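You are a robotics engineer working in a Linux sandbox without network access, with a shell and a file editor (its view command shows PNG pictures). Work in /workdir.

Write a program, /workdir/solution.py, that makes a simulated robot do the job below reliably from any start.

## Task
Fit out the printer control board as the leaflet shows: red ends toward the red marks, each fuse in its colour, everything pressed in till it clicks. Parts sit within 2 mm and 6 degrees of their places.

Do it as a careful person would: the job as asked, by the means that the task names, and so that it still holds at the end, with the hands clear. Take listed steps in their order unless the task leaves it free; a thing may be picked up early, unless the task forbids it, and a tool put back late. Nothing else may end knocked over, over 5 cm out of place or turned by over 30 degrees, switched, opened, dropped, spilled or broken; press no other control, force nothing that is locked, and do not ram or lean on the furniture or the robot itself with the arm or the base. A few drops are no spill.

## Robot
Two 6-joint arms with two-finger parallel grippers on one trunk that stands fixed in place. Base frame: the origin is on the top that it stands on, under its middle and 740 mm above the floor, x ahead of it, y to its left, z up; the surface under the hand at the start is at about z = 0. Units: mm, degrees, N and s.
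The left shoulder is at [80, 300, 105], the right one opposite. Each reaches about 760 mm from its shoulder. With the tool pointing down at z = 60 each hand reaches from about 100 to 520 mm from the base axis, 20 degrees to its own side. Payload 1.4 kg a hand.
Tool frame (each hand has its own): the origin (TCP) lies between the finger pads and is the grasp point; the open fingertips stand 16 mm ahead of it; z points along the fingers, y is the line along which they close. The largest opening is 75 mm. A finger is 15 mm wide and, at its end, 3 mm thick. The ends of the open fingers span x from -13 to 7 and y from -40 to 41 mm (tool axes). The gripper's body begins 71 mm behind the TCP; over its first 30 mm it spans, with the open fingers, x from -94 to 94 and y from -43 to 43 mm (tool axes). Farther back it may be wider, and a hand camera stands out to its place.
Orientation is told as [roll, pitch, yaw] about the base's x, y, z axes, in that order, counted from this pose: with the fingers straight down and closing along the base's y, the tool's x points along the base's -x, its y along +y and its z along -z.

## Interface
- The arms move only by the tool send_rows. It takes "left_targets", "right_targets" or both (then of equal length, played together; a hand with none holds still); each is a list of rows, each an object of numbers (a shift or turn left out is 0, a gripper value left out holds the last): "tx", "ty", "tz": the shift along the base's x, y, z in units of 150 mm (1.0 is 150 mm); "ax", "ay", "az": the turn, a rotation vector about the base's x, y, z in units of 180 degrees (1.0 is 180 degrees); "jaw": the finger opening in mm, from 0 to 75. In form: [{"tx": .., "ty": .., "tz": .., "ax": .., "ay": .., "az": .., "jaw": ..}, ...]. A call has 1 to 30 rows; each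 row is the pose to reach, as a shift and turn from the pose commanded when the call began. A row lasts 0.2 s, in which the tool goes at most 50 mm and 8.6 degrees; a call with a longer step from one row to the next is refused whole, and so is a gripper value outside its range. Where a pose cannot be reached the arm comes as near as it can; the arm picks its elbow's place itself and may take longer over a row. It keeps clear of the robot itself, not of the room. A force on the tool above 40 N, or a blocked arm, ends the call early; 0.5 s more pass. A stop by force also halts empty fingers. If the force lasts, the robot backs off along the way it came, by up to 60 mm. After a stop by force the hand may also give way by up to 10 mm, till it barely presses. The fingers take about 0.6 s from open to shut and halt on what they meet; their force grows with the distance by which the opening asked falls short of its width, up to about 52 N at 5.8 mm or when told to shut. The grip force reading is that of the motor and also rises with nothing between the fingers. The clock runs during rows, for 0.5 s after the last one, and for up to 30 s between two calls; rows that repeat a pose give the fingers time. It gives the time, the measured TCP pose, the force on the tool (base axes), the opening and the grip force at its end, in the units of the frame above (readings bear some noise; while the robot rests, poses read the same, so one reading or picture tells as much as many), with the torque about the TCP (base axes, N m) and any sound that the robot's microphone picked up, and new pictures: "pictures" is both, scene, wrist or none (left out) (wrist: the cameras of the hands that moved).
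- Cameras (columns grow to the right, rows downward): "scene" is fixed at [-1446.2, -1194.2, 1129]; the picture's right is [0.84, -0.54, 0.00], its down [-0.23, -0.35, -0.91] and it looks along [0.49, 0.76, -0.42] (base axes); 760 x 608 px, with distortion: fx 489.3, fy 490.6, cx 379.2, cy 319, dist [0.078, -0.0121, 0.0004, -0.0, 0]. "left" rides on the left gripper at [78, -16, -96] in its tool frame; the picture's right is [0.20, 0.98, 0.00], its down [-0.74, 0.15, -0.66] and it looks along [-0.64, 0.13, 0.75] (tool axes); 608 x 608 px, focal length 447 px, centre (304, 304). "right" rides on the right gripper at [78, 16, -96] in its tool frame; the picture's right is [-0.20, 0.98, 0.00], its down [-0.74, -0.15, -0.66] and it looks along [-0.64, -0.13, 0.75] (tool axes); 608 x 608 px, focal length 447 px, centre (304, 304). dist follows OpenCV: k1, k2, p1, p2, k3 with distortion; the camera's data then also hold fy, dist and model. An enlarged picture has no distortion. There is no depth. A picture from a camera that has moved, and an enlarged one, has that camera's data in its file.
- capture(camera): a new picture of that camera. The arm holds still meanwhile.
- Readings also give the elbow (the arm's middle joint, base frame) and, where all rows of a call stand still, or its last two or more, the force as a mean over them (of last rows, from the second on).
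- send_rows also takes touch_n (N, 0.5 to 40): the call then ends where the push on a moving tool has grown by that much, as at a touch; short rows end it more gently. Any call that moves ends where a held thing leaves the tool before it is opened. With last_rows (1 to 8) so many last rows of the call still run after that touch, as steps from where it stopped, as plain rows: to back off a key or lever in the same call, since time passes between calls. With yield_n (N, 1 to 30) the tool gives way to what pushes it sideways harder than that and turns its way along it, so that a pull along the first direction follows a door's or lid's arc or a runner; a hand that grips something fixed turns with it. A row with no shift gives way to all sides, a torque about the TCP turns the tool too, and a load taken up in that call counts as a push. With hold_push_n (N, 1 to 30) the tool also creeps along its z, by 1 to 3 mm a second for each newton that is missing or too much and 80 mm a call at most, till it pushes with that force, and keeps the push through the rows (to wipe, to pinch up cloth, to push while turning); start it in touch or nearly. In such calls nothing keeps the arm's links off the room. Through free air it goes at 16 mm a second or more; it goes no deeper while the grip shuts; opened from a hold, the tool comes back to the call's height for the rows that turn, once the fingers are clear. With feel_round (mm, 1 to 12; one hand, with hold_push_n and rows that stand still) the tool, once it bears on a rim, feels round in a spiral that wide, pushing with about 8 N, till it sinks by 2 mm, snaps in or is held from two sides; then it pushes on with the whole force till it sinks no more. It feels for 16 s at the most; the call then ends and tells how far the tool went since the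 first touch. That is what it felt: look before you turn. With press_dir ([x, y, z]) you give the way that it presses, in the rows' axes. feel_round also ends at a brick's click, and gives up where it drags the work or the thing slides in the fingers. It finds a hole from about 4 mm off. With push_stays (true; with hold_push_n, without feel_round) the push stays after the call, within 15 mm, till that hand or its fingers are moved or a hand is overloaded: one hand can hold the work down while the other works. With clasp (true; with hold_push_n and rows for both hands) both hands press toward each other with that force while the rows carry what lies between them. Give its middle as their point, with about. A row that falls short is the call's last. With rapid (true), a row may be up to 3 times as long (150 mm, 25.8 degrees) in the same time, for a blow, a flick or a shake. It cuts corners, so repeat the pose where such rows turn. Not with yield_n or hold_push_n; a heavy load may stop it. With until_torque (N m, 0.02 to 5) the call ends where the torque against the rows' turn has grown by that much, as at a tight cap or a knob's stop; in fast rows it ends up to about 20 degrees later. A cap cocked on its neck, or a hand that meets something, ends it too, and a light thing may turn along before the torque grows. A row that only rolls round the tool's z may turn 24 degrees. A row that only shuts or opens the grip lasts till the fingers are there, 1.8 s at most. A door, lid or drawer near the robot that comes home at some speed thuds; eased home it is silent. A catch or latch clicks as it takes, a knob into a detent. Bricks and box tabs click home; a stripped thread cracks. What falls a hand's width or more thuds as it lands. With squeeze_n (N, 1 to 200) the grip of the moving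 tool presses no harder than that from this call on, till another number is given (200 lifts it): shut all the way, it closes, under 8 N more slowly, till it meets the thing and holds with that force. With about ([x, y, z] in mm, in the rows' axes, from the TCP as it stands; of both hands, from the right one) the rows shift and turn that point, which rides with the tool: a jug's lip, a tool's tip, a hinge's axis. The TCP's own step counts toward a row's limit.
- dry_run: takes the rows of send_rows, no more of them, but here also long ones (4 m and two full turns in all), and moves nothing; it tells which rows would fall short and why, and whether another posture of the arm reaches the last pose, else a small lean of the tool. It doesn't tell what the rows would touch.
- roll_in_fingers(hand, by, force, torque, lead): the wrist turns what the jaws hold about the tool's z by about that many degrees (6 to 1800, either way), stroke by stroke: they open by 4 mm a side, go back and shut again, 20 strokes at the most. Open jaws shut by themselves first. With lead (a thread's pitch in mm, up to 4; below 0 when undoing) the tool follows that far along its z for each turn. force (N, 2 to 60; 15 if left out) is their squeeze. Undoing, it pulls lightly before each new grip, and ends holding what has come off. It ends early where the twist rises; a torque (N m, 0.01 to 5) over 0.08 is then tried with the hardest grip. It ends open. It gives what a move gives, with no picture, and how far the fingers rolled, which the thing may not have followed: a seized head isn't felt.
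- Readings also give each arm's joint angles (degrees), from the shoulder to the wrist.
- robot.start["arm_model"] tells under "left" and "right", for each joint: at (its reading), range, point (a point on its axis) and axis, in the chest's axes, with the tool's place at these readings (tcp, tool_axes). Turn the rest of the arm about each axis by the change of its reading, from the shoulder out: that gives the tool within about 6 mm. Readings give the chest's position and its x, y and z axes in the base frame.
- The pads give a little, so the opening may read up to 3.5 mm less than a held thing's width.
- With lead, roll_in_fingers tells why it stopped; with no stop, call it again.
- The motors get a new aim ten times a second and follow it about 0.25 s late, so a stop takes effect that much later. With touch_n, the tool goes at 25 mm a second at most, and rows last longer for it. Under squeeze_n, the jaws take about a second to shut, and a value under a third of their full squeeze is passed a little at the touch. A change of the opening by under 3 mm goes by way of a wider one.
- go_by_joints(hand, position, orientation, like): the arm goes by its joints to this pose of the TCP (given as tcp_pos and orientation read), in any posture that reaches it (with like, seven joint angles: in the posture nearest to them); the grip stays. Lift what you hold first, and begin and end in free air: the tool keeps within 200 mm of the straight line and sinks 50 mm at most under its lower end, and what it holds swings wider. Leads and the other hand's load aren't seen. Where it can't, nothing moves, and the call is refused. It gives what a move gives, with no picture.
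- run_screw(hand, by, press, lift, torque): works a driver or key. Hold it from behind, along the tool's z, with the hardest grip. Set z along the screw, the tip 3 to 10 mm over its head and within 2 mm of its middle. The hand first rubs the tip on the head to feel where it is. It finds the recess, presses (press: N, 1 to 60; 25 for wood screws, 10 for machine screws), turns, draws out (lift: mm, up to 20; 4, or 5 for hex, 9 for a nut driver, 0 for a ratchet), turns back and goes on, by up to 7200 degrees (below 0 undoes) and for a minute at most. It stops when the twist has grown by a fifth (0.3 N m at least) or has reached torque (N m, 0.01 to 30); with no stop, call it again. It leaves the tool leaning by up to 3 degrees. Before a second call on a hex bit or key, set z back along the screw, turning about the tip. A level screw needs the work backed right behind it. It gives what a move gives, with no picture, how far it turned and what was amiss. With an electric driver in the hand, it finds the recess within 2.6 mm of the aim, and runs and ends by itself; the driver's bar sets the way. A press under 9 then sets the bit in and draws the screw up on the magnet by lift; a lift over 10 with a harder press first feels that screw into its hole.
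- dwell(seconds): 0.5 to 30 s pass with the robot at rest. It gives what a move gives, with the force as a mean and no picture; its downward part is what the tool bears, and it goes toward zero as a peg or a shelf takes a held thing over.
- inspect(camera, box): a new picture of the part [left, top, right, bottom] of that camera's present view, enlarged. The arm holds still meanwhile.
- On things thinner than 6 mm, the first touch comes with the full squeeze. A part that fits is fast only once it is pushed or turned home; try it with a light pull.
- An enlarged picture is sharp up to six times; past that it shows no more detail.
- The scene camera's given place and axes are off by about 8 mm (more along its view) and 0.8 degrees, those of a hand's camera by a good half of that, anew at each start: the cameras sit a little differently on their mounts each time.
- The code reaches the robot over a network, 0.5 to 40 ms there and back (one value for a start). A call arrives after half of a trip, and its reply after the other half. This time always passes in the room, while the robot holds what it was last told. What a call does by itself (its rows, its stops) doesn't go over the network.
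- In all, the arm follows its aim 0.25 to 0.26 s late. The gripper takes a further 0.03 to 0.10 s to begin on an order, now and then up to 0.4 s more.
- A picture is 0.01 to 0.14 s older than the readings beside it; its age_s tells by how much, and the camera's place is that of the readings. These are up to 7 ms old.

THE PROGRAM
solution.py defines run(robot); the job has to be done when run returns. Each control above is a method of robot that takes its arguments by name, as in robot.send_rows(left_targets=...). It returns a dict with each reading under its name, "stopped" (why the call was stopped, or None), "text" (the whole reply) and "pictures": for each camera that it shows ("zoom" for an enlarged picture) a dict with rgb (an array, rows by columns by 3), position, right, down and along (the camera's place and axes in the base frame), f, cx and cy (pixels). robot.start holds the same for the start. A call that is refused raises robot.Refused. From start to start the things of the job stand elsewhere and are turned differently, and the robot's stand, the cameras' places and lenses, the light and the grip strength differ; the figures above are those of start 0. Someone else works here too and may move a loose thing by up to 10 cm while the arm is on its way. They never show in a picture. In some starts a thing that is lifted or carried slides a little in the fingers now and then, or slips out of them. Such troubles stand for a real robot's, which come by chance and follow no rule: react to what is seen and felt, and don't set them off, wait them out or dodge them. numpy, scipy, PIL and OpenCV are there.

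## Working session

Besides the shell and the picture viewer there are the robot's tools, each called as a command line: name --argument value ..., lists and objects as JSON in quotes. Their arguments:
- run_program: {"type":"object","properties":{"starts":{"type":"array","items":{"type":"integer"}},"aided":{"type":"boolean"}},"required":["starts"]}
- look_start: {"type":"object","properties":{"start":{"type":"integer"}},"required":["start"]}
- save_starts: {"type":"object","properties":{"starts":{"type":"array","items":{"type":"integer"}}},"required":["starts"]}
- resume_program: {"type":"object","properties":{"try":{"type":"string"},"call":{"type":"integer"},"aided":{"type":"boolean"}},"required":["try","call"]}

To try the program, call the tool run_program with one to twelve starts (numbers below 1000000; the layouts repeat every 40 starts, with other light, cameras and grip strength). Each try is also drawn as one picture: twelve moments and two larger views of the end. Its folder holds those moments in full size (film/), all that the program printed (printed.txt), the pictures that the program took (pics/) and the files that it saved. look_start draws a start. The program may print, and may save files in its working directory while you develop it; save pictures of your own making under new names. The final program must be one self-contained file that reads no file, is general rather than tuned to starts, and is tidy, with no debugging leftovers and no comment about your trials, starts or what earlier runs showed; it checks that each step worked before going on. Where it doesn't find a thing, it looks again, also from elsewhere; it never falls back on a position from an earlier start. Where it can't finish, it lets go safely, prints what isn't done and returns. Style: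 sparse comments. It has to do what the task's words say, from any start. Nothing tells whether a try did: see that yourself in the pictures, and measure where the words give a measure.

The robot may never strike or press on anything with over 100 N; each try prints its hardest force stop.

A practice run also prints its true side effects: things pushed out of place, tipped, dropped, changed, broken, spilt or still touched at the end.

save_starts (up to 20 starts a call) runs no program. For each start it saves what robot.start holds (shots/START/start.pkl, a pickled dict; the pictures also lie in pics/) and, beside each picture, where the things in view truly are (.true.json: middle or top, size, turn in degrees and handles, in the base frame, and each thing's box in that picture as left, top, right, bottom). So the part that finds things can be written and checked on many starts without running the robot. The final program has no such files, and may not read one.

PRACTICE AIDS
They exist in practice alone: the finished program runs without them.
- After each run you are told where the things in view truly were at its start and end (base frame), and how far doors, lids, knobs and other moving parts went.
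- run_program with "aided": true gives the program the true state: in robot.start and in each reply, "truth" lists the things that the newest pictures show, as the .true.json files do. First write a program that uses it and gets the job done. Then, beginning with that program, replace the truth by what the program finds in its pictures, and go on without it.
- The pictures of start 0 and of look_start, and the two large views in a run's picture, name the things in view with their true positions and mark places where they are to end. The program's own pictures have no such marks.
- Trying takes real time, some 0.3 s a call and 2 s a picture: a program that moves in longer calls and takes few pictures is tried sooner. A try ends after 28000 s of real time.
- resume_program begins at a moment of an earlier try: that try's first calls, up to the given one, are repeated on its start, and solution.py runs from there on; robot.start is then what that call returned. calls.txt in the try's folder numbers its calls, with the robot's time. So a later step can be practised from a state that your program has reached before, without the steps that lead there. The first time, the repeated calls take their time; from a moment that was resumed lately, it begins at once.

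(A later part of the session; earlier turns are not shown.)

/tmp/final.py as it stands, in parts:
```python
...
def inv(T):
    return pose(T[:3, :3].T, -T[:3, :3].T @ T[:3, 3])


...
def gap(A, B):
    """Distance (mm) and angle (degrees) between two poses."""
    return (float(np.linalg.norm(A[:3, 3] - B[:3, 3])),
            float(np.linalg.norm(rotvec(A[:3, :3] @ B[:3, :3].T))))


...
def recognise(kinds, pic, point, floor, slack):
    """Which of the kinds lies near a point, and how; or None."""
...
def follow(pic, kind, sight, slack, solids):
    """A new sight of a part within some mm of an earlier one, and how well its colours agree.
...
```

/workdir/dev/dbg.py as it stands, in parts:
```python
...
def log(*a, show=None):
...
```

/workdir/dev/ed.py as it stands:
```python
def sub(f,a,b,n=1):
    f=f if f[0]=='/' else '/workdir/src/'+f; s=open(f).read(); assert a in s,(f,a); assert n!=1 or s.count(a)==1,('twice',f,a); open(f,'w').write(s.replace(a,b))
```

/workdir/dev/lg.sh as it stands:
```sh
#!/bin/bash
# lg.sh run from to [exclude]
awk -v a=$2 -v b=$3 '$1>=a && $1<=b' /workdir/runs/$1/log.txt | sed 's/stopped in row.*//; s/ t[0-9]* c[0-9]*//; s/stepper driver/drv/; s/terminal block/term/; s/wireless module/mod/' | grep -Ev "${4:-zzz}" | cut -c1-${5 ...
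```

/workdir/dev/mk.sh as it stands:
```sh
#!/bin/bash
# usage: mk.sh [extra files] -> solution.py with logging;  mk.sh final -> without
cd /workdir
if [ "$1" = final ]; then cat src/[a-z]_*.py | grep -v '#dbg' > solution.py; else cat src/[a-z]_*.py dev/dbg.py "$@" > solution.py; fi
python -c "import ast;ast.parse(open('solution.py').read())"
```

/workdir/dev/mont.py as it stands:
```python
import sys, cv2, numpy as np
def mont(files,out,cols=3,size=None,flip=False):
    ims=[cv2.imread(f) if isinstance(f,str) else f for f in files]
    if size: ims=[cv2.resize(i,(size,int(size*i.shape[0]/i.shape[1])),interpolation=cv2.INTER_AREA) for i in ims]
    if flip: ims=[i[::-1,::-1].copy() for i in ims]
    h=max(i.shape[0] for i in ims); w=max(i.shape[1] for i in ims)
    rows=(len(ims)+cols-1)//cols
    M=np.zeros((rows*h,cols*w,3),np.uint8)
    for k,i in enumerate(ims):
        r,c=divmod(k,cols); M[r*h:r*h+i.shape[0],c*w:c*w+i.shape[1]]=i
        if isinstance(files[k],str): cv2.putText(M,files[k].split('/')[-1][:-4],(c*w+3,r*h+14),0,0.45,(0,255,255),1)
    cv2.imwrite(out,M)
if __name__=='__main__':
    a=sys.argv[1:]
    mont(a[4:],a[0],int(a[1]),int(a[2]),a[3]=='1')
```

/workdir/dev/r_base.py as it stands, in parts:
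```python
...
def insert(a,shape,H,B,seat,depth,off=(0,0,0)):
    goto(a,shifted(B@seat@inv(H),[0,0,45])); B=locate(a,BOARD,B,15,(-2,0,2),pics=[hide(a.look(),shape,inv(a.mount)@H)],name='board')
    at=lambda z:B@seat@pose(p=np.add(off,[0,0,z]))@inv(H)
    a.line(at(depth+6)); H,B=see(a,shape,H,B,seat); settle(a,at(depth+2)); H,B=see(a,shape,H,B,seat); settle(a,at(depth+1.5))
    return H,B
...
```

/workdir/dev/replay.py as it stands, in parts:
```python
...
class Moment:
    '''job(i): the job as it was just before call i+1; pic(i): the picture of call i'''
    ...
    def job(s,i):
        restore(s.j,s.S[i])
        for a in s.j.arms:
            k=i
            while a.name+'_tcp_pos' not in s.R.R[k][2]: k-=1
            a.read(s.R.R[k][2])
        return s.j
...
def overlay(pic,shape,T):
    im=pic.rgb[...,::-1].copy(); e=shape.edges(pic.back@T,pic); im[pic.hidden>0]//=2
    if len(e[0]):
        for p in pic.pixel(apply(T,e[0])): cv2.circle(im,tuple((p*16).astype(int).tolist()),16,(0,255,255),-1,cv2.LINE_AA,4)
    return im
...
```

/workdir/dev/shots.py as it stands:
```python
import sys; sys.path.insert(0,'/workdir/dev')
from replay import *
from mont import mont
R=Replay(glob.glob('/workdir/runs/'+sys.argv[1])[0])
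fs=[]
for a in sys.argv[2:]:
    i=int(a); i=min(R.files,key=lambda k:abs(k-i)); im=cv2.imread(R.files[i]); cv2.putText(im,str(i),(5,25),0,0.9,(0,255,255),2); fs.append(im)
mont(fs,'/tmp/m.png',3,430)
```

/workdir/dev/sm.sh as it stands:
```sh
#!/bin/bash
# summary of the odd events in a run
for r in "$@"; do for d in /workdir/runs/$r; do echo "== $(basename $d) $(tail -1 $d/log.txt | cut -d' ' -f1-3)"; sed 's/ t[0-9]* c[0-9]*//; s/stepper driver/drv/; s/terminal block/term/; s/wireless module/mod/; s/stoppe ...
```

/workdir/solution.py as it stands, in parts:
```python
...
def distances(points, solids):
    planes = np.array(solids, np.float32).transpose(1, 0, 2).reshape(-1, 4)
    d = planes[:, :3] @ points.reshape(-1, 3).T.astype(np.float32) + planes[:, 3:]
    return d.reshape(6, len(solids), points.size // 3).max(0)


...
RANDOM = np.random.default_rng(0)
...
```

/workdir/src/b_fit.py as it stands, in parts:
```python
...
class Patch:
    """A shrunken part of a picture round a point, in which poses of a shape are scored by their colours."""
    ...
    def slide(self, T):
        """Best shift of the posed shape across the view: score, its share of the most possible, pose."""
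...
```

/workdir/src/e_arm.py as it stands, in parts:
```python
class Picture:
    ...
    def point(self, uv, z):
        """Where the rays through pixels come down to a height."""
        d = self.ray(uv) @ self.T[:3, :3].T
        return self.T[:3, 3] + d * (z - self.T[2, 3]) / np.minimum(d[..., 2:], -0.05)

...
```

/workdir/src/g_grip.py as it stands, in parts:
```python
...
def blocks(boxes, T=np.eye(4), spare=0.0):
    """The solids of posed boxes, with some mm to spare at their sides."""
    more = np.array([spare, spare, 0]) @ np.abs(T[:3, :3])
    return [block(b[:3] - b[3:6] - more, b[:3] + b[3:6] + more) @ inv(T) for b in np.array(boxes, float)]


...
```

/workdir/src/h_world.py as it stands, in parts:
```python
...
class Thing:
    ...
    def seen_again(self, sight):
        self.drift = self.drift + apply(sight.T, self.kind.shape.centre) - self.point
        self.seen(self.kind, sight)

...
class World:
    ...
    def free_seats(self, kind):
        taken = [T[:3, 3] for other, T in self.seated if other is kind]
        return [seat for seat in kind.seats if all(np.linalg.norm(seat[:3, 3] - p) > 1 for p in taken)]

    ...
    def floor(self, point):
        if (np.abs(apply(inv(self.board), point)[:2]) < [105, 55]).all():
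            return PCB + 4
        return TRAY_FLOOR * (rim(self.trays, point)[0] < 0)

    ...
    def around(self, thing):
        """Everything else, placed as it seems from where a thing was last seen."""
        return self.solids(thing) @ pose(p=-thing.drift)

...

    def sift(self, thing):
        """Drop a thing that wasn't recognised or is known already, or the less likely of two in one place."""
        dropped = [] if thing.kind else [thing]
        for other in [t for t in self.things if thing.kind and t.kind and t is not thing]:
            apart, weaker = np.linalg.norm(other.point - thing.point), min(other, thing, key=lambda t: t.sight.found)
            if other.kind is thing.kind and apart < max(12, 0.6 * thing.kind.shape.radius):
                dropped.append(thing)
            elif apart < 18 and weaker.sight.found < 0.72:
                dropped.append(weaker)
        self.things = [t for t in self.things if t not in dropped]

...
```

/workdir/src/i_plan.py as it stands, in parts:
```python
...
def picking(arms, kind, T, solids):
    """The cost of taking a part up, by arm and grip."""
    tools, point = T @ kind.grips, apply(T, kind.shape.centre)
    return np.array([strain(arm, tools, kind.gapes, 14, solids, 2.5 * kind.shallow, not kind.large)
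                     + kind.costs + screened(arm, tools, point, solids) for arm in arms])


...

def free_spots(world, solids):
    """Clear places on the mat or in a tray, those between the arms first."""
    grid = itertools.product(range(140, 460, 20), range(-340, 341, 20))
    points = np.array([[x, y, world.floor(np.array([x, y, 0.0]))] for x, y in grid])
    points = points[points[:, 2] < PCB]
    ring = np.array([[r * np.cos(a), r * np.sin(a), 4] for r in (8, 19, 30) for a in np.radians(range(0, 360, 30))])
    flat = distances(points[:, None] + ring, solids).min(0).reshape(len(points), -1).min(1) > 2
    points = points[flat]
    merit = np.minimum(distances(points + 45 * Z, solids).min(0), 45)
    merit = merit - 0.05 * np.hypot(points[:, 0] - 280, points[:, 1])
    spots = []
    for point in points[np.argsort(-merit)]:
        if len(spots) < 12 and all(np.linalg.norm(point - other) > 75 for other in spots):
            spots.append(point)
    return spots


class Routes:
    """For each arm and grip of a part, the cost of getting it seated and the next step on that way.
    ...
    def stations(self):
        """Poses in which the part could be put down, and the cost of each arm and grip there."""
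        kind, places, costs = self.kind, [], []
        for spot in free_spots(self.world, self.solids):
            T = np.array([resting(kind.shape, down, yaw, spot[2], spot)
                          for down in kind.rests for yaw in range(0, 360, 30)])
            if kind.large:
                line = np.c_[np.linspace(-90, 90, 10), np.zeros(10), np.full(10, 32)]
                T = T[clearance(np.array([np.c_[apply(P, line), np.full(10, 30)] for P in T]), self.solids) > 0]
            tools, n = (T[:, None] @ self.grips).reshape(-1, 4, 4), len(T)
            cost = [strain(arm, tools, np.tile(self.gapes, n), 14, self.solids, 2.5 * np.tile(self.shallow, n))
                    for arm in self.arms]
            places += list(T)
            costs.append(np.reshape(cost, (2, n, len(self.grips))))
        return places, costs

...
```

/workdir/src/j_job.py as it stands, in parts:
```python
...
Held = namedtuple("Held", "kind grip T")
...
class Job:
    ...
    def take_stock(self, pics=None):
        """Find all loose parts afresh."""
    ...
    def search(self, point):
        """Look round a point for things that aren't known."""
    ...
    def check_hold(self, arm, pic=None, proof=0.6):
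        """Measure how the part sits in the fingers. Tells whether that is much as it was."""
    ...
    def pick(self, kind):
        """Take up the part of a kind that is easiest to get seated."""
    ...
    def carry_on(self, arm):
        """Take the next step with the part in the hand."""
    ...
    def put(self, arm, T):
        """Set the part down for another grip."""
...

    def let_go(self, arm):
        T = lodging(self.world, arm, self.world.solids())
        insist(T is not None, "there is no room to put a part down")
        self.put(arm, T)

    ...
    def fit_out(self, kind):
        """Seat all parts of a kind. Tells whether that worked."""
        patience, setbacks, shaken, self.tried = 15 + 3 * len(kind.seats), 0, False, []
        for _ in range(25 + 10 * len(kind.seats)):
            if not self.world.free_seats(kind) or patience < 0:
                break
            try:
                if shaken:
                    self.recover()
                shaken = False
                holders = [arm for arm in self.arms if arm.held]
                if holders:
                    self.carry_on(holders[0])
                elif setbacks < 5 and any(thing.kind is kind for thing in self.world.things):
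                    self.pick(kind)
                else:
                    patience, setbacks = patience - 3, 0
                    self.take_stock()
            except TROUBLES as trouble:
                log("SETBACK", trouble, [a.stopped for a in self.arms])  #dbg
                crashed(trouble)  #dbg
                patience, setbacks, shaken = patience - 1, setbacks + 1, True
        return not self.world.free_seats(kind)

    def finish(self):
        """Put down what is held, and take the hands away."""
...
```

View /tmp/m.png

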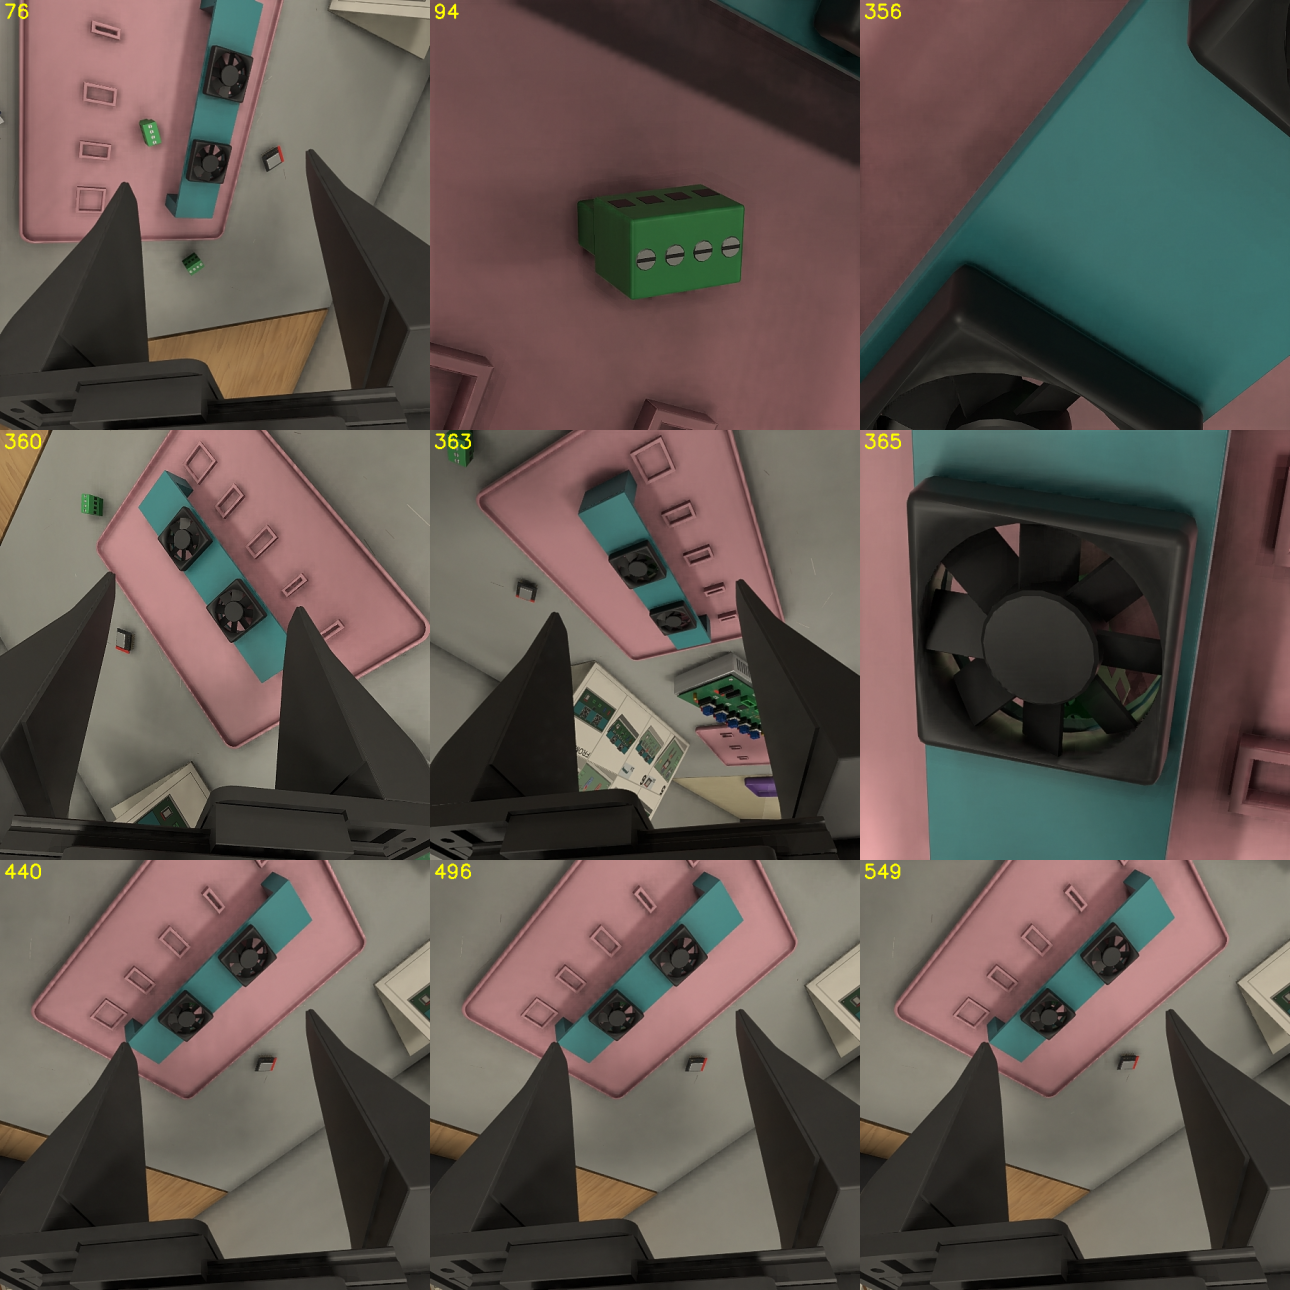

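```bash
cd /workdir; cat dev/ed.py dev/rs.py dev/lib.py; cat > dev/t_aside.py <<'EOF'
import sys; sys.path.insert(0,'/workdir/dev')
from replay import *
import time
for d in sorted(glob.glob('/workdir/runs/'+sys.argv[1])):
    name=d.split('/')[-1]
    calls=[int(l.split()[0]) for l in open(d+'/log.txt') if ' PICK ' in l]
    M=Moment(name); j=M.job(calls[0]); w=j.world; kind=j.kinds[-1]
    th=[t for t in w.things if t.kind is kind]
    if not th: print(name,'no bridge'); continue
    th=th[0]; t0=time.time()
    start=picking(j.arms,kind,th.sight.T,w.around(th))
    best=Routes(w,j.arms,kind,w.solids(th)).best(start)
    if not best: print(name,'no pick'); continue
    held=Held(kind,best[1],inv(kind.grips[best[1]]))
    solids=w.solids(th)+blocks(kind.bounds,th.sight.T,25)
    places,costs=Routes(w,j.arms,kind,solids,held).stations
    c=np.concatenate(costs,1)[best[0],:,-1]
    print(name,best[0],len(places),np.isfinite(c).sum(),'%.1f'%c.min(initial=np.inf),th.point[:2].round(),places[c.argmin()][:2,3].round() if len(places) else None,'%.1fs'%(time.time()-t0),flush=True)
EOF
OMP_NUM_THREADS=1 python dev/t_aside.py '04[67]_*'
```

```text
def sub(f,a,b,n=1):
    f=f if f[0]=='/' else '/workdir/src/'+f; s=open(f).read(); assert a in s,(f,a); assert n!=1 or s.count(a)==1,('twice',f,a); open(f,'w').write(s.replace(a,b))
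# rs.py RUN call script : solution.py that resumes with the job's state; script defines trial(job)
import sys,pickle,base64,glob,os
from replay import *
M=Moment(sys.argv[1]); i=int(sys.argv[2]); st=M.S[i]; s0=M.R.R[0][2]
os.system('/workdir/dev/mk.sh '+sys.argv[3])
open('/workdir/solution.py','a').write('''
import base64, types
def run(robot):
    st, s0 = pickle.loads(base64.b64decode(%r))
    robot = Recorder(robot); now = robot.start; robot.start = s0; CALLS[0] = %d
    job = Job(robot); restore(job, st); JOB.append(job)
    for a in job.arms: a.read(now)
    trial(job)
'''%(base64.b64encode(pickle.dumps((st,s0))),i))
import glob,pickle,json,sys,time,copy,types
exec(''.join(open(f).read() for f in sorted(glob.glob('/workdir/src/[a-z]_*.py'))))
exec(open('/workdir/dev/dbg.py').read())
from mont import mont
np.set_printoptions(precision=2,suppress=True,linewidth=180)
exec(open('/workdir/dev/ov.py').read())
class Fake:
    def __init__(s,start): s.start=start
def start_of(n): return pickle.load(open(f'/workdir/shots/{n}/start.pkl','rb'))
def tfrom(t):
    R=rot([0,0,t['yaw']]); return pose(R,[t['centre'][0],t['centre'][1],0])
KIND={'stepper driver':'driver','red fuse':'red fuse','blue fuse':'blue fuse','terminal block':'terminal','wireless module':'module','fan bridge':'bridge'}
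def survey_file(n): return sorted(glob.glob(f'/workdir/runs/02[2-6]_start{n}/survey.pkl'))[-1]
def truth(n):
    try: return json.load(open(f'/workdir/dev/truth/{n}.json'))
    except FileNotFoundError: pass
    out=[]
    for t in pickle.load(open(survey_file(n),'rb'))['truth']:
        if not any(o['name']==t['name'] and np.linalg.norm(np.subtract(o['centre'],t['centre']))<4 for o in out): out.append(t)
    json.dump(out,open(f'/workdir/dev/truth/{n}.json','w')); return out
def load_survey(n):
    d=pickle.load(open(survey_file(n),'rb')); s=d['start']
    A={h:Arm(Fake(s),h) for h in('left','right')}; pics=[]
    for h,q,o,p in d['pics']:
        a=A[h]; a.angles,a.opening=q,o; p['rgb']=cv2.imdecode(p['rgb'],1); pics.append(Picture(p,a))
    for a in A.values(): a.balance=white_balance([p for p in pics if p.arm is a])
    return A,pics
def load_cal(n):
    A,pics=load_survey(n); c=pickle.load(open(f'/workdir/dev/truth/cal{n}.pkl','rb'))
    for h,a in A.items(): a.seat=c[h][0]; a.adjust(c[h][1])
    return A,pics,c['B']
def tr(n,name): return [t for t in truth(n) if t['name']==name]
046_start280 1 8 5 0.0 [ 409. -295.] [180. 120.] 0.2s
046_start282 1 4 0 inf [ 267. -445.] [420. 240.] 0.1s
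046_start283 1 4 0 inf [ 387. -478.] [180. 200.] 0.1s
046_start284 1 8 6 0.0 [ 358. -172.] [200.  40.] 0.1s
046_start287 1 6 1 0.5 [ 226. -446.] [140.  40.] 0.1s
046_start293 1 8 4 0.0 [ 363. -373.] [340.  60.] 0.1s
046_start297 1 24 16 0.0 [ 451. -575.] [200. -40.] 0.1s
046_start303 1 4 2 0.0 [ 274. -268.] [140. -60.] 0.1s
046_start304 1 8 2 0.0 [ 374. -106.] [ 140. -100.] 0.1s
046_start308 0 13 7 0.0 [ 310. -101.] [380.   0.] 0.1s
046_start313 1 22 8 0.0 [ 444. -324.] [180.  60.] 0.1s
046_start319 0 14 7 0.0 [331. -96.] [ 160. -100.] 0.1s
047_start321 1 26 12 0.0 [ 410. -264.] [200.  80.] 0.2s
047_start325 1 16 6 0.0 [ 385. -365.] [ 140. -100.] 0.1s
047_start328 1 4 0 inf [ 341. -377.] [160. 220.] 0.1s
047_start330 1 22 9 0.0 [ 439. -153.] [200.   0.] 0.2s
047_start331 1 6 3 0.2 [ 443. -312.] [ 180. -200.] 0.1s
047_start336 1 10 7 0.0 [ 359. -281.] [180.  -0.] 0.2s
047_start338 1 17 4 0.3 [ 463. -339.] [ 140. -140.] 0.1s
047_start339 1 6 1 6.5 [ 406. -348.] [ 160. -240.] 0.1s
047_start340 1 16 11 0.0 [ 283. -431.] [200.   0.] 0.1s
047_start342 0 23 6 0.0 [ 398. -138.] [180.   0.] 0.1s
047_start345 1 2 0 inf [ 369. -325.] [440. 340.] 0.1s
047_start347 1 15 8 0.0 [ 353. -231.] [160.  40.] 0.1s
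```

```bash
cd /workdir; cat > /tmp/e.py <<'EOF'
import sys; sys.path.insert(0,'/workdir/dev')
from ed import sub
sub('i_plan.py','''def free_spots(world, solids):
    """Clear places on the mat or in a tray, those between the arms first."""''','''def free_spots(world, solids, count=12, spacing=75):
    """Clear places on the mat or in a tray, those between the arms first."""''')
sub('i_plan.py','''        if len(spots) < 12 and all(np.linalg.norm(point - other) > 75 for other in spots):''','''        if len(spots) < count and all(np.linalg.norm(point - other) > spacing for other in spots):''')
sub('i_plan.py','''        for spot in free_spots(self.world, self.solids):
            T = np.array([resting''','''        for spot in free_spots(self.world, self.solids, *((150, 25) if kind.large else ())):
            T = np.array([resting''')
EOF
python /tmp/e.py; OMP_NUM_THREADS=1 python dev/t_aside.py '04[67]_*'
```

```text
046_start280 1 55 18 0.0 [ 409. -295.] [180. 120.] 0.4s
046_start282 1 36 11 0.0 [ 267. -445.] [160.   0.] 0.4s
046_start283 1 64 17 0.0 [ 387. -478.] [ 160. -140.] 0.5s
046_start284 1 38 25 0.0 [ 358. -172.] [220.  60.] 0.7s
046_start287 1 58 6 0.0 [ 226. -446.] [180. -80.] 0.4s
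046_start293 1 40 14 0.0 [ 363. -373.] [340.  60.] 0.3s
046_start297 1 226 124 0.0 [ 451. -575.] [240. -40.] 0.7s
046_start303 1 34 10 0.0 [ 274. -268.] [180. -20.] 0.2s
046_start304 1 50 16 0.0 [ 374. -106.] [180. -20.] 0.3s
046_start308 0 101 47 0.0 [ 310. -101.] [380.   0.] 0.3s
046_start313 1 134 50 0.0 [ 444. -324.] [180.  60.] 0.4s
046_start319 0 58 22 0.0 [331. -96.] [ 160. -100.] 0.3s
047_start321 1 193 87 0.0 [ 410. -264.] [220.  60.] 1.1s
047_start325 1 68 23 0.0 [ 385. -365.] [140. -80.] 0.3s
047_start328 1 34 4 0.5 [ 341. -377.] [140. 120.] 0.2s
047_start330 1 156 66 0.0 [ 439. -153.] [200.   0.] 0.8s
047_start331 1 26 8 0.2 [ 443. -312.] [ 180. -200.] 0.2s
047_start336 1 102 56 0.0 [ 359. -281.] [180.  -0.] 0.6s
047_start338 1 109 32 0.0 [ 463. -339.] [160.  60.] 0.3s
047_start339 1 66 26 0.0 [ 406. -348.] [320.  40.] 0.3s
047_start340 1 110 52 0.0 [ 283. -431.] [220. -40.] 0.4s
047_start342 0 147 47 0.0 [ 398. -138.] [180.   0.] 0.5s
047_start345 1 4 0 inf [ 369. -325.] [440. 340.] 0.1s
047_start347 1 177 77 0.0 [ 353. -231.] [200. -40.] 0.4s
```

```bash
cd /workdir; cat > /tmp/e.py <<'EOF'
import sys; sys.path.insert(0,'/workdir/dev')
from ed import sub
sub('h_world.py','''    def sift(self, thing):''','''    def obstacle(self, kind):
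        """The kind of a large loose part, if that may stand over the parts of another kind or crowd them."""
        points = np.reshape([t.point for t in self.things if t.kind is kind], (-1, 3))
        for thing in self.things:
            if thing.kind and thing.kind.large and (distances(points, thing.solids()).min(0) < 40).all():
                return thing.kind
        return None

    def sift(self, thing):''')
sub('j_job.py','''    def let_go(self, arm):
''','''    def set_aside(self, arm):
        """Put a part that isn't due yet down somewhere else, and see what it has covered."""
        self.check_hold(arm)
        kind, old = arm.held.kind, self.sought
        solids = self.world.solids() + blocks(kind.bounds, old.sight.T, 25)
        places, costs = Routes(self.world, self.arms, kind, solids, arm.held).stations
        cost = np.hstack([c[self.arms.index(arm), :, -1] for c in costs] + [99])
        self.put(arm, (places + [old.sight.T])[(cost + 0.1 * RANDOM.random(len(cost))).argmin()])
        self.search(old.point)

    def let_go(self, arm):
''')
sub('j_job.py','''        patience, setbacks, shaken, self.tried = 15 + 3 * len(kind.seats), 0, False, []
''','''        patience, setbacks, shaken, self.tried = 15 + 3 * len(kind.seats), 0, False, []
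        wanted = kind
''')
sub('j_job.py','''                if holders:
                    self.carry_on(holders[0])
                elif setbacks < 5 and any(thing.kind is kind for thing in self.world.things):
                    self.pick(kind)
                else:
                    patience, setbacks = patience - 3, 0
                    self.take_stock()
''','''                if holders:
                    wanted = kind
                    (self.carry_on if holders[0].held.kind is kind else self.set_aside)(holders[0])
                elif setbacks < 5 and any(thing.kind is wanted for thing in self.world.things):
                    self.pick(wanted)
                else:
                    patience, setbacks = patience - 3, 0
                    self.take_stock()
                    wanted = self.world.obstacle(kind) or kind
''')
EOF
python /tmp/e.py; cat dev/tr_next.py; cat > dev/tr_aside.py <<'EOF'

def trial(job):
    for kind in job.kinds:
        if not job.fit_out(kind):
            break
    job.finish()
    print([kind.name for kind in job.kinds for _ in job.world.free_seats(kind)])
EOF
sed -n 392,398p runs/047_start342/calls.txt | cut -c1-150; cd dev; OMP_NUM_THREADS=1 python rs.py 047_start342 393 dev/tr_aside.py; tail -c 300 ../solution.py | cut -c1-200
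```

```text
def trial(job):
    kind = next(k for k in job.kinds if job.world.free_seats(k))
    print(kind.name, job.fit_out(kind)); job.finish()
392 556.5 s send_rows
393 556.5 s inspect
394 560.9 s send_rows
395 563.6 s send_rows
396 563.6 s capture
397 564.5 s send_rows
398 564.5 s capture
noUe/bX2/SH/LkmVdlChHP3VMmF8G9pRHP/AAAAAAAABHP3YeT3Zf2K5lXZQoRz9uT3Zf2K2sRz92Hk92X9iuR7/wAAAAAAAAZWV1dXWGlC4='))
    robot = Recorder(robot); now = robot.start; robot.start = s0; CALLS[0] = 393
    job = Job(robot); restore(job, st); JOB.append(job)
    for a in job.arms: a.read(now)
    trial(job)
```

resume_program --try "047_start342" --call 393

```text
start 342: the program ran to its end; ended at 776 s after 170 calls; force stops 0; side effects: none; picture: runs/048_start342/film.png
truly, at the start (base frame, mm): control board middle [336.0, 171.0, 25.0], turned -70.0 degrees; stepper driver middle [474.0, 208.0, 11.0], turned 143.0 degrees; terminal block middle [424.0, -313.0, 12.0], turned -141.0 degrees; wireless module middle [503.0, -170.0, 7.0], turned -52.0 degrees; fan bridge middle [398.0, -135.0, 28.0], turned -90.0 degrees; driver tray middle [375.0, 459.0, 7.0], turned -93.0 degrees; fuse tray middle [348.0, -135.0, 7.0], turned -90.0 degrees; control board leaflet middle [623.0, 206.0, 133.0], turned -91.0 degrees; label feeder middle [319.0, -560.0, 38.0], turned -90.0 degrees; shipping label middle [286.0, -560.0, 75.0], turned -90.0 degrees; cable clip packet middle [148.0, -525.0, 13.0], turned -86.0 degrees; printed house middle [148.0, -620.0, 20.0], turned -96.0 degrees; printed pulley middle [48.0, -530.0, 13.0], turned -90.0 degrees
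truly, at the end (base frame, mm): control board middle [337.0, 172.0, 25.0], turned -71.0 degrees; stepper driver middle [380.0, 117.0, 53.0], turned -71.0 degrees; stepper driver middle [369.0, 148.0, 53.0], turned -71.0 degrees; stepper driver middle [358.0, 179.0, 53.0], turned -71.0 degrees; blue fuse middle [297.0, 207.0, 51.0], turned -70.0 degrees; terminal block middle [306.0, 170.0, 52.0], turned 109.0 degrees; terminal block middle [319.0, 133.0, 52.0], turned -71.0 degrees; wireless module middle [337.0, 94.0, 48.0], turned -71.0 degrees; fan bridge middle [358.0, 179.0, 62.0], turned -71.0 degrees; shipping label middle [286.0, -560.0, 75.0], turned -90.0 degrees; cable clip packet middle [148.0, -525.0, 13.0], turned -86.0 degrees; label feeder middle [319.0, -560.0, 38.0], turned -90.0 degrees; driver tray middle [375.0, 459.0, 7.0], turned -93.0 degrees; printed pulley middle [48.0, -530.0, 13.0], turned -90.0 degrees; printed house middle [148.0, -620.0, 20.0], turned -96.0 degrees; printed cube middle [48.0, -620.0, 18.0], turned -82.0 degrees
truly, parts that move: white carton left top flap turns from 90 (shut) to 0 (open) degrees: 0 at the start, 0 to 0 on the way, 0 at the end; white carton left wall turns from 90 (shut) to 0 (open) degrees: 2 at the start, 2 to 2 on the way, 2 at the end; white carton front top flap turns from 90 (shut) to 0 (open) degrees: 0 at the start, 0 to 0 on the way, 0 at the end; white carton left bottom flap turns from 90 (shut) to 0 (open) degrees: 0 at the start, 0 to 0 on the way, 0 at the end; white carton front bottom flap turns from 90 (shut) to 0 (open) degrees: 0 at the start, 0 to 0 on the way, 0 at the end
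[]
```

```bash
cd /workdir; dev/mk.sh; dev/lg.sh 048_start342 438 560 'board |tray |follow|aim|home|let go' 130 | head -50; N=14 W=110 dev/sm.sh '047_start3*'
```

```text
438 leaflet [529. 207.] -2.00 trays ([376.5 461.6] [ 350.3 -141. ])
438 candidates (([ 345. -140.] {4}) ([ 508. -167.] {1}) ([301. -45.] {1}) ([298. -94.] {1}))
440 recognise [ 342.2 -137.6 30. ] (fan bridge 0.98)
440 identified [ 342.7 -136.7 29. ] (fan bridge [ 0. -0. 1.] -90.13 0.98)
442 identified [300.6 -44.7 12. ] None
444 identified [298.4 -94.4 12. ] None
446 recognise [ 511.1 -162.2 12. ] (mod 0.90)
446 identified [ 503.4 -170.9 7.6] (mod [ 0. -0. 1.] -51.99 0.90)
446 PICK fan bridge [ 342.7 -136.7 29. ] left 9 44 0.26 [-0. -0.4 -0.9]
456 down [-1.7 -0.7 -0.8] None
458 grasp fan bridge 43.20 44 [-0.8 0.3 0.7 -0. -0.2 0.2]
461 hold fan bridge 43.20 [ 0.5 -0. 0.8 -0.2 0.1 0.1] 0.85
463 hold fan bridge 43.20 [-0.1 0. 0.1 -0. -0.1 0. ] 0.88
465 put 4.03 
473 candidates (([ 349. -164.] {3}) ([356. 131.] {1}))
473 identified [355.9 130.7 12. ] None
475 recognise [ 343.8 -160.5 12. ] (term 0.95)
475 identified [ 342.4 -165.2 17.6] (term [ 0. -0. 1.] -64.82 0.95)
475 PICK term [ 342.4 -165.2 17.6] left 9 13.10 0.26 [ 0.2 -0.4 -0.9]
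483 down [-2.6 0.1 -3. ] None
487 grasp term 12.10 13.10 [-0.3 0.1 -0.9 -0.1 0. 0.1]
490 hold term 12.10 [ 0.2 -0.1 0.8 0.1 -0.5 0. ] 0.90
490 STEP seat left 0.26 [ -8. -30. 40.1]
492 hold term 12.10 [-0.1 0.1 0.2 -0.2 -0.1 0.3] 0.90
496 hold term 12.10 [-0.2 0. 0.4 -0. 0.7 -0.1] 0.76
498 ! (heard: snap) 
498 pushed click [-0.1 -0.1 0.4] [-3.2 1.9 0.4]
504 confirm [ 0.1 -0.1 -0. -0.4 -0.2 -0.2] 0.70
504 PICK mod [ 503.4 -170.9 7.6] right 2 27.00 0.73 [-0.2 0.1 -1. ]
513 down [-0.1 0.1 -0.4] None
514 grasp mod 25.70 27.00 [ 0.6 0.5 0.3 -0.2 0.1 -0. ]
517 hold mod 25.70 [-0.9 0.1 -0.2 -0.4 0.6 -0.2] 0.93
517 STEP seat right 0.89 [ 74. -26. 41.1]
519 hold mod 25.70 [-0.1 -0.1 0.2 -0.2 0. 0.2] 0.96
523 hold mod 25.70 [-0.4 -0.1 0.4 -0.1 -0.2 0.1] 0.82
528 pushed  [ 0.1 -0.8 3. ] [-5.8 -8.1 -4.7]
529 ! (heard: snap) 
529 felt click [ 0.1 -1.1 -0.2] [3.5 5.7 7.6]
535 confirm [ 0.1 0.1 -0.4 0.5 0.9 0.1] 0.61
535 PICK fan bridge [139.4 40.4 26. ] left 1 44 0.00 [-0. -0. -1.]
543 down [-0.5 0. 0.8] None
544 grasp fan bridge 43.40 44 [ 0. 0.2 1. 0.1 -0.3 -0.4]
547 hold fan bridge 43.40 [-0.2 -0. -0. 0. -0. -0.2] 0.82
547 STEP seat left 0.00 [ 0. 22. 39.6]
549 hold fan bridge 43.40 [-0.1 -0. 0.1 0.2 -0.1 0. ] 0.84
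553 hold fan bridge 43.40 [ 0. -0. -0. -0. 0. -0.] 0.84
556 ! (heard: snap) 
556 pushed click [ 0.1 0.3 -0.8] [ 0.1 -0.5 1.6]
== 047_start321 582 t770 c95
462 SETBACK the mod is no longer as it was 
== 047_start325 456 t608 c90
== 047_start328 743 t984 c144
213 SETBACK the drv is no longer as it was 
670 SETBACK the mod has slipped out 
671 ! () r:the held thing left the tool; the commanded pose is now the measured one
== 047_start330 527 t721 c93
== 047_start331 491 t659 c86
115 SETBACK the board is no longer where it was 
== 047_start336 594 t812 c102
230 ! () l:the held thing left the tool; the commanded pose is now the measured one
230 SETBACK the drv has slipped out (l:the held thing left the tool; the commanded pose is now the measured on
371 SETBACK the other hand didn't get the red fuse 
== 047_start338 606 t868 c117
184 SETBACK the drv is no longer as it was 
390 SETBACK the red fuse is no longer as it was 
406 SETBACK the red fuse is no longer as it was 
418 DRAG red fuse [ 480.7 -100.8 2.4] right [ 0. 0. -1.] 0.00 [ -4.2 -23.6 0. ]
420 SETBACK the red fuse is no longer as it was 
595 ! () r:it sank and bears again, or is held from two sides; the commanded pose is now the measured one
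== 047_start339 556 t791 c120
== 047_start340 523 t714 c89
416 SETBACK the term is no longer as it was 
== 047_start342 768 t1070 c111
356 SETBACK the term is no longer as it was 
== 047_start345 474 t674 c100
193 SETBACK the drv is no longer as it was 
232 DRAG drv [512.8 330.8 11.1] left [ 0.5 -0.5 -0.7] 33.22 [-25. 43.3 0. ]
242 dragged [-25.8 43.3 -0.1] 33.00 [3.3 1.9 0.1]
== 047_start347 708 t994 c123
390 SETBACK the term is no longer as it was 
403 SETBACK the term is no longer as it was 
413 DRAG term [ 254.2 -269.2 17.6] right [ 0. 0. -1.] 22.39 [24. 0. 0.]
426 dragged [24.7 -0.1 -0.3] 21.90 [-1.2 -0.3 -1.1]
441 SETBACK the term is no longer as it was 
454 SETBACK the term is no longer as it was 
464 DRAG term [ 278.2 -268.8 17.7] right [ 0. 0. -1.] 21.89 [-12. 20.8 0. ]
476 dragged [-11.7 20.7 0.3] 22.10 [ 0.2 0.1 -1.2]
493 SETBACK the term is no longer as it was 
560 SETBACK the term is no longer as it was 
570 DRAG term [ 265.8 -247.6 17.6] right [ 0. 0. -1.] 21.37 [ 4.2 23.6 0. ]
581 dragged [ 6.1 23.9 0.1] 20.70 [-2.8 0.4 -1.4]
```

```bash
cd /workdir; dev/lg.sh 047_start347 385 640 'board |tray |aim|home|let go|candid|hold' 120 | head -75; echo; dev/lg.sh 047_start338 386 445 'board |tray |aim|home|let go|hold' 120 | head -40
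```

```text
388 confirm [-0.1 0. 0.1 -0.1 0.4 -0.4] 0.76
388 PICK term [ 254.3 -267.3 17.8] right 21 20.30 0.36 [-0.1 -0.2 -1. ]
390 follow term [-1.5 1. -2.2 -0.1 -0.5 0.3] 0.53 0.51 0.53
390 SETBACK the term is no longer as it was (None None)
400 recognise [ 251.9 -272.6 16. ] (term 0.96)
400 identified [ 255. -269.8 17.7] (term [ 0. -0. 1.] -18.29 0.96)
400 PICK term [ 255. -269.8 17.7] right 22 20.30 0.36 [-0.1 -0.2 -1. ]
403 follow term [-0.1 1.8 -2. -0.2 0.4 0. ] 0.51 0.51 0.51
403 SETBACK the term is no longer as it was (None None)
413 recognise [ 251. -272. 16.] (term 0.96)
413 identified [ 254.2 -269.2 17.6] (term [-0. 0. 1.] 161.73 0.96)
413 DRAG term [ 254.2 -269.2 17.6] right [ 0. 0. -1.] 22.39 [24. 0. 0.]
416 follow term [-1.3 -2.6 -2.6 -0.3 -0.7 -0.1] 0.89 0.69 0.89
418 follow term [-0.5 0.2 -0.6 -0.2 0. 0. ] 0.97 0.57 0.97
422 down [-0.7 0.4 1.1] None
426 dragged [24.7 -0.1 -0.3] 21.90 [-1.2 -0.3 -1.1]
438 recognise [ 274.8 -271.8 16. ] (term 0.95)
438 identified [ 278. -268.9 17.7] (term [-0. 0. 1.] 163.73 0.95)
438 PICK term [ 278. -268.9 17.7] right 21 20.30 0.36 [-0.1 -0.2 -1. ]
441 follow term [ 0.1 -1.6 -1.7 0.6 -0.2 0.1] 0.50 0.45 0.50
441 SETBACK the term is no longer as it was (None None)
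451 recognise [ 274.6 -272.6 16. ] (term 0.95)
451 identified [ 280.4 -266.4 22.5] (term [-0. 0. 1.] 163.69 0.95)
451 PICK term [ 280.4 -266.4 22.5] right 22 20.30 0.36 [ 0.1 0.2 -1. ]
454 follow term [ 0.5 -1.5 -6.6 -0.9 0.1 0.3] 0.54 0.49 0.54
454 SETBACK the term is no longer as it was (None None)
464 recognise [ 275. -271.6 16. ] (term 0.96)
464 identified [ 278.2 -268.8 17.7] (term [ 0. -0. 1.] -16.33 0.96)
464 DRAG term [ 278.2 -268.8 17.7] right [ 0. 0. -1.] 21.89 [-12. 20.8 0. ]
467 follow term [ 0.9 2.9 -3.1 0.9 0.7 -0. ] 0.88 0.67 0.88
469 follow term [ 0.1 -0. 0. 0. -0.1 0. ] 0.97 0.55 0.97
472 down [-1.1 0.2 -0.1] None
476 dragged [-11.7 20.7 0.3] 22.10 [ 0.2 0.1 -1.2]
488 recognise [ 261.7 -250.7 16. ] (term 0.98)
488 identified [ 265. -247.8 17.6] (term [-0. 0. 1.] 164.56 0.98)
488 PICK term [ 265. -247.8 17.6] right 25 20.30 0.56 [-0.1 -0.4 -0.9]
491 follow term [-1.2 -0.8 -1.9 0.2 -0.2 0.3] 0.80 0.68 0.80
493 follow term [-0. 0.5 0.6 1.2 -0.2 -0.1] 0.63 0.32 0.63
493 SETBACK the term is no longer as it was (None None)
505 recognise [ 262. -250.5 16. ] (term 0.98)
505 identified [ 265.4 -247.7 17.6] (term [ 0. -0. 1.] -15.27 0.98)
550 leaflet [526. 87.] -1.00 trays ([347. 359.] [ 350. -235.])
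552 recognise [ 350.8 -232. 30. ] (fan bridge 0.97)
552 identified [ 351.4 -232.1 28.4] (fan bridge [ 0. -0. 1.] -90.33 0.97)
555 recognise [ 270.4 -245.1 12. ] (term 0.89)
555 identified [ 266.6 -244.6 17.6] (term [-0. 0. 1.] 165.05 0.89)
558 recognise [ 266.2 -305.6 12. ] (mod 0.91)
558 identified [ 259.6 -311.7 13.6] (mod [-0. 0. 1.] -58.32 0.91)
558 identified [ 154.8 -596.8 12. ] None
558 PICK term [ 266.6 -244.6 17.6] right 22 20.30 1.05 [ 0.1 0.2 -1. ]
560 follow term [-0.6 -0.7 -2.3 -0.3 0.1 0. ] 0.55 0.51 0.55
560 SETBACK the term is no longer as it was (None None)
570 recognise [ 262.4 -250.5 16. ] (term 0.98)
570 identified [ 265.8 -247.6 17.6] (term [-0. 0. 1.] 164.69 0.98)
570 DRAG term [ 265.8 -247.6 17.6] right [ 0. 0. -1.] 21.37 [ 4.2 23.6 0. ]
573 follow term [-0.9 -2.1 -3.1 -0.4 -0.7 -0. ] 0.88 0.65 0.88
575 follow term [ 0.2 -1. 0.2 -0. 0.1 0.1] 0.98 0.53 0.98
577 down [ 1.1 -0.5 1.7] None
581 dragged [ 6.1 23.9 0.1] 20.70 [-2.8 0.4 -1.4]
593 recognise [ 276.5 -225.4 16. ] (term 0.93)
593 identified [ 276.4 -221.8 17.6] (term [0. 0. 1.] 164.79 0.93)
593 PICK term [ 276.4 -221.8 17.6] right 6 13.10 0.52 [ 0.4 -0.1 -0.9]
596 follow term [ 0.3 -1.8 -2.7 -0.5 -0. 0.1] 0.92 0.70 0.92
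598 follow term [-0.3 1.4 0.1 -0. -0.1 0. ] 0.95 0.62 0.95
602 follow term [ 0.1 -0.8 -0.3 0.1 -0.2 -0. ] 0.96 0.55 0.96
602 down [-1.7 0.7 -1. ] None
604 grasp term 11.90 13.10 [ 0.3 -0.2 0.4 0.1 0.1 -0.1]
607 STEP seat right 0.70 [ 31. -30. 40.1]
617 ! (heard: snap) 
617 pushed click [-0.2 -0.1 0.3] [-4.5 -5.7 -1.9]
623 confirm [0. 0. 0.3 0.1 0.8 0.1] 0.69
623 PICK mod [ 259.6 -311.7 13.6] right 18 13.20 0.80 [ 0. 0. -1.]
625 follow mod [ 1. -0.2 -3.6 -1.2 -0.1 -0.4] 0.81 0.63 0.81
627 follow mod [ 0.1 0.3 -0.2 -0.5 -0.2 -0. ] 0.91 0.24 0.91
633 follow mod [ 0. -0.2 0. -0.1 -0.2 0. ] 0.82 0.21 0.82

388 follow red fuse [-3.3 4.2 -2.9 -0.2 -1.8 0.5] 0.95 0.85 0.95
390 follow red fuse [ 2.6 -0.3 1.1 -0. 0.1 0.2] 0.34 0.35 0.34
390 SETBACK the red fuse is no longer as it was (None None)
402 candidates (([485. -98.] {1}))
404 recognise [ 478.7 -107.4 10. ] (red fuse 0.85)
404 identified [ 480.8 -100.8 2.5] (red fuse [-1. -0. 0.1] -93.92 0.85)
404 PICK red fuse [ 480.8 -100.8 2.5] right 164 19.10 3.19 [-0. 0.1 -1. ]
406 follow red fuse [ 0. -0.5 0. 0. -0. -0. ] 0.03 0.40 0.03
406 SETBACK the red fuse is no longer as it was (None None)
416 candidates (([ 480. -101.] {1}))
418 recognise [ 478.3 -107.5 10. ] (red fuse 0.86)
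418 identified [ 480.7 -100.8 2.4] (red fuse [-1. -0. 0.1] -91.59 0.86)
418 DRAG red fuse [ 480.7 -100.8 2.4] right [ 0. 0. -1.] 0.00 [ -4.2 -23.6 0. ]
420 follow red fuse [-0. 0. 0. -0. -0. -0.] 0.05 0.45 0.05
420 SETBACK the red fuse is no longer as it was (None None)
431 candidates (([ 481. -101.] {1}))
433 recognise [480.6 -98.4 10. ] (red fuse 0.79)
433 identified [ 480.1 -100.1 2.4] (red fuse [-1. 0. 0.] -53.30 0.79)
433 PICK red fuse [ 480.1 -100.1 2.4] right 166 19.10 1.09 [ 0. -0.2 -1. ]
436 follow red fuse [ 1.1 2.3 -0.6 0.9 -1.6 -0.8] 0.85 0.80 0.85
436 PICK red fuse [482.4 -99.3 1.3] left 175 19.10 1.73 [ 0.1 -0.6 -0.8]
439 follow red fuse [-1.1 -1.4 0.5 -0.1 -0.9 -0.6] 0.82 0.84 0.82
441 follow red fuse [-1.2 -2.1 0.3 0.4 0.2 -0.3] 0.96 0.72 0.96
```

```bash
cd /workdir; python dev/mont.py /tmp/m.png 4 320 0 runs/047_start347/o0{390,403,441,493}_follow.jpg runs/047_start338/o0{388,390,406,420}_follow.jpg; cp /tmp/m.png /tmp/m1.png; python dev/shots.py 047_start338 400 402 404
```

```text
(no output)
```

View /tmp/m1.png

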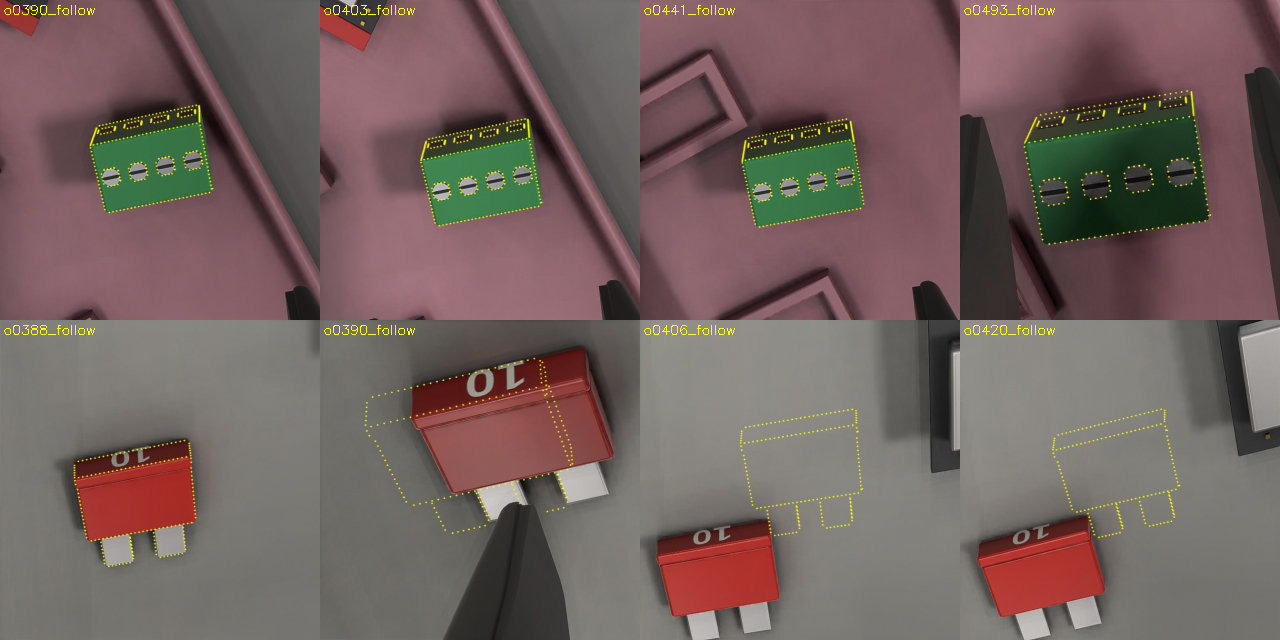

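```bash
cd /workdir; dev/lg.sh 047_start338 0 76 'tray |cand' 200 | head -24; cat > /tmp/t.py <<'EOF'
import sys; sys.path.insert(0,'/workdir/dev')
from replay import *
os.chdir('/tmp')
M=Moment('047_start347'); ims=[]
for i in (390,441,493):
    pic=M.pic(i); j=M.j; th=[t for t in j.world.things if t.kind and t.kind.name.startswith('term')]
    th=min(th,key=lambda t:np.linalg.norm(t.point[:2]-[260,-260])); k=th.kind
    s,share=follow(pic,k,th.sight,14,j.world.around(th)); th.seen_again(s)
    r=recognise([k],pic,th.point,j.world.floor(th.point),14)
    P=Patch(pic,k.shape,th.point,5)
    print(i,s.found,share,r[1].found,gap(r[1].T,s.T),r[1].T[2,:3],P.slide(s.T)[:2],P.slide(r[1].T)[:2])
    ims.append(overlay(pic,k.shape,r[1].T))
mont(ims,'/tmp/m.png',3,400)
EOF
OMP_NUM_THREADS=1 python /tmp/t.py
```

```text
46 rough board [333.1 48.5] -91.25 leaflet [513. 3.]
48 view left [ 3.6 2.2 101.3 73.3 48.1 109.8] [315.2 30.1 -5.9] -92.23 0.86
51 view left [ 65.6 -2.3 110.6 59.3 115.3 -102.2] [327.1 36.5 -2.8] -92.22 0.90
53 view left [ 55.7 -3.1 106.4 59.9 112.8 112.3] [326.7 40.5 -4.2] -91.65 0.83
55 view left [35.7 16.3 79.4 76.1 78.7 -8.5] [321.9 36.9 -3.5] -91.95 0.90
57 view left [ 31.3 -31.8 142.1 28.6 80.9 109.7] [323.4 34.5 -10.4] -91.56 0.89
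60 view left [ 39.2 -22.7 113.4 61.4 87.3 -110.2] [323.1 37.1 -9.3] -91.65 0.87
63 view right [ 61.6 -12.8 132.3 19.7 101. -107.5] [304.9 53.9 20.8] -90.52 0.92
66 view right [ 24.1 1.9 101.8 56.1 52.4 106.1] [322.3 46.7 18.5] -91.22 0.88
68 view right [ 62. 33.3 57.6 82.5 102.3 -43.7] [306. 60.4 2.8] -91.72 0.91
70 view right [ 60.4 -21.3 124. 36.4 100.2 101.5] [306.8 57.5 24.4] -90.82 0.83
72 view right [ 56.2 28.1 64.1 79.9 101.6 100.4] [311.5 57.4 6.2] -92.13 0.91
74 view right [38.2 16.7 85.8 59.2 68.3 11.7] [318.6 52.1 14.2] -91.58 0.93
74 calibrated [318.1 13.9] -94.18 [1.3 1.4 2.1 0.6 1. 0.8 0.7 1.5 0.5 1.8 1.6 0.6] [ 2.4 0.3 -0.8 -1.4 -0.8 0.1 0.1 -0.1 -0.2] [-2.5 0.3 0.6 4.1 2.6 -0.8 0.2 -0. 0.1]
390 0.5254237288135594 0.5146651 0.7395833333333334 (26.08377975508548, 173.8427678258501) [-0.06  0.09 -0.99] (np.float32(169.95926), np.float32(0.5132716)) (np.float32(202.35342), np.float32(0.59762865))
441 0.4984709480122324 0.4521504 0.9166666666666666 (24.80429091483809, 179.9280974112133) [ 0.   -0.52 -0.85] (np.float32(149.85011), np.float32(0.44463837)) (np.float32(140.35239), np.float32(0.37978104))
493 0.5846645367412141 0.31397644 0.875 (25.104392965992055, 177.25842901035034) [ 0.04 -0.11 -0.99] (np.float32(101.14083), np.float32(0.30481386)) (np.float32(161.49614), np.float32(0.50307167))
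```

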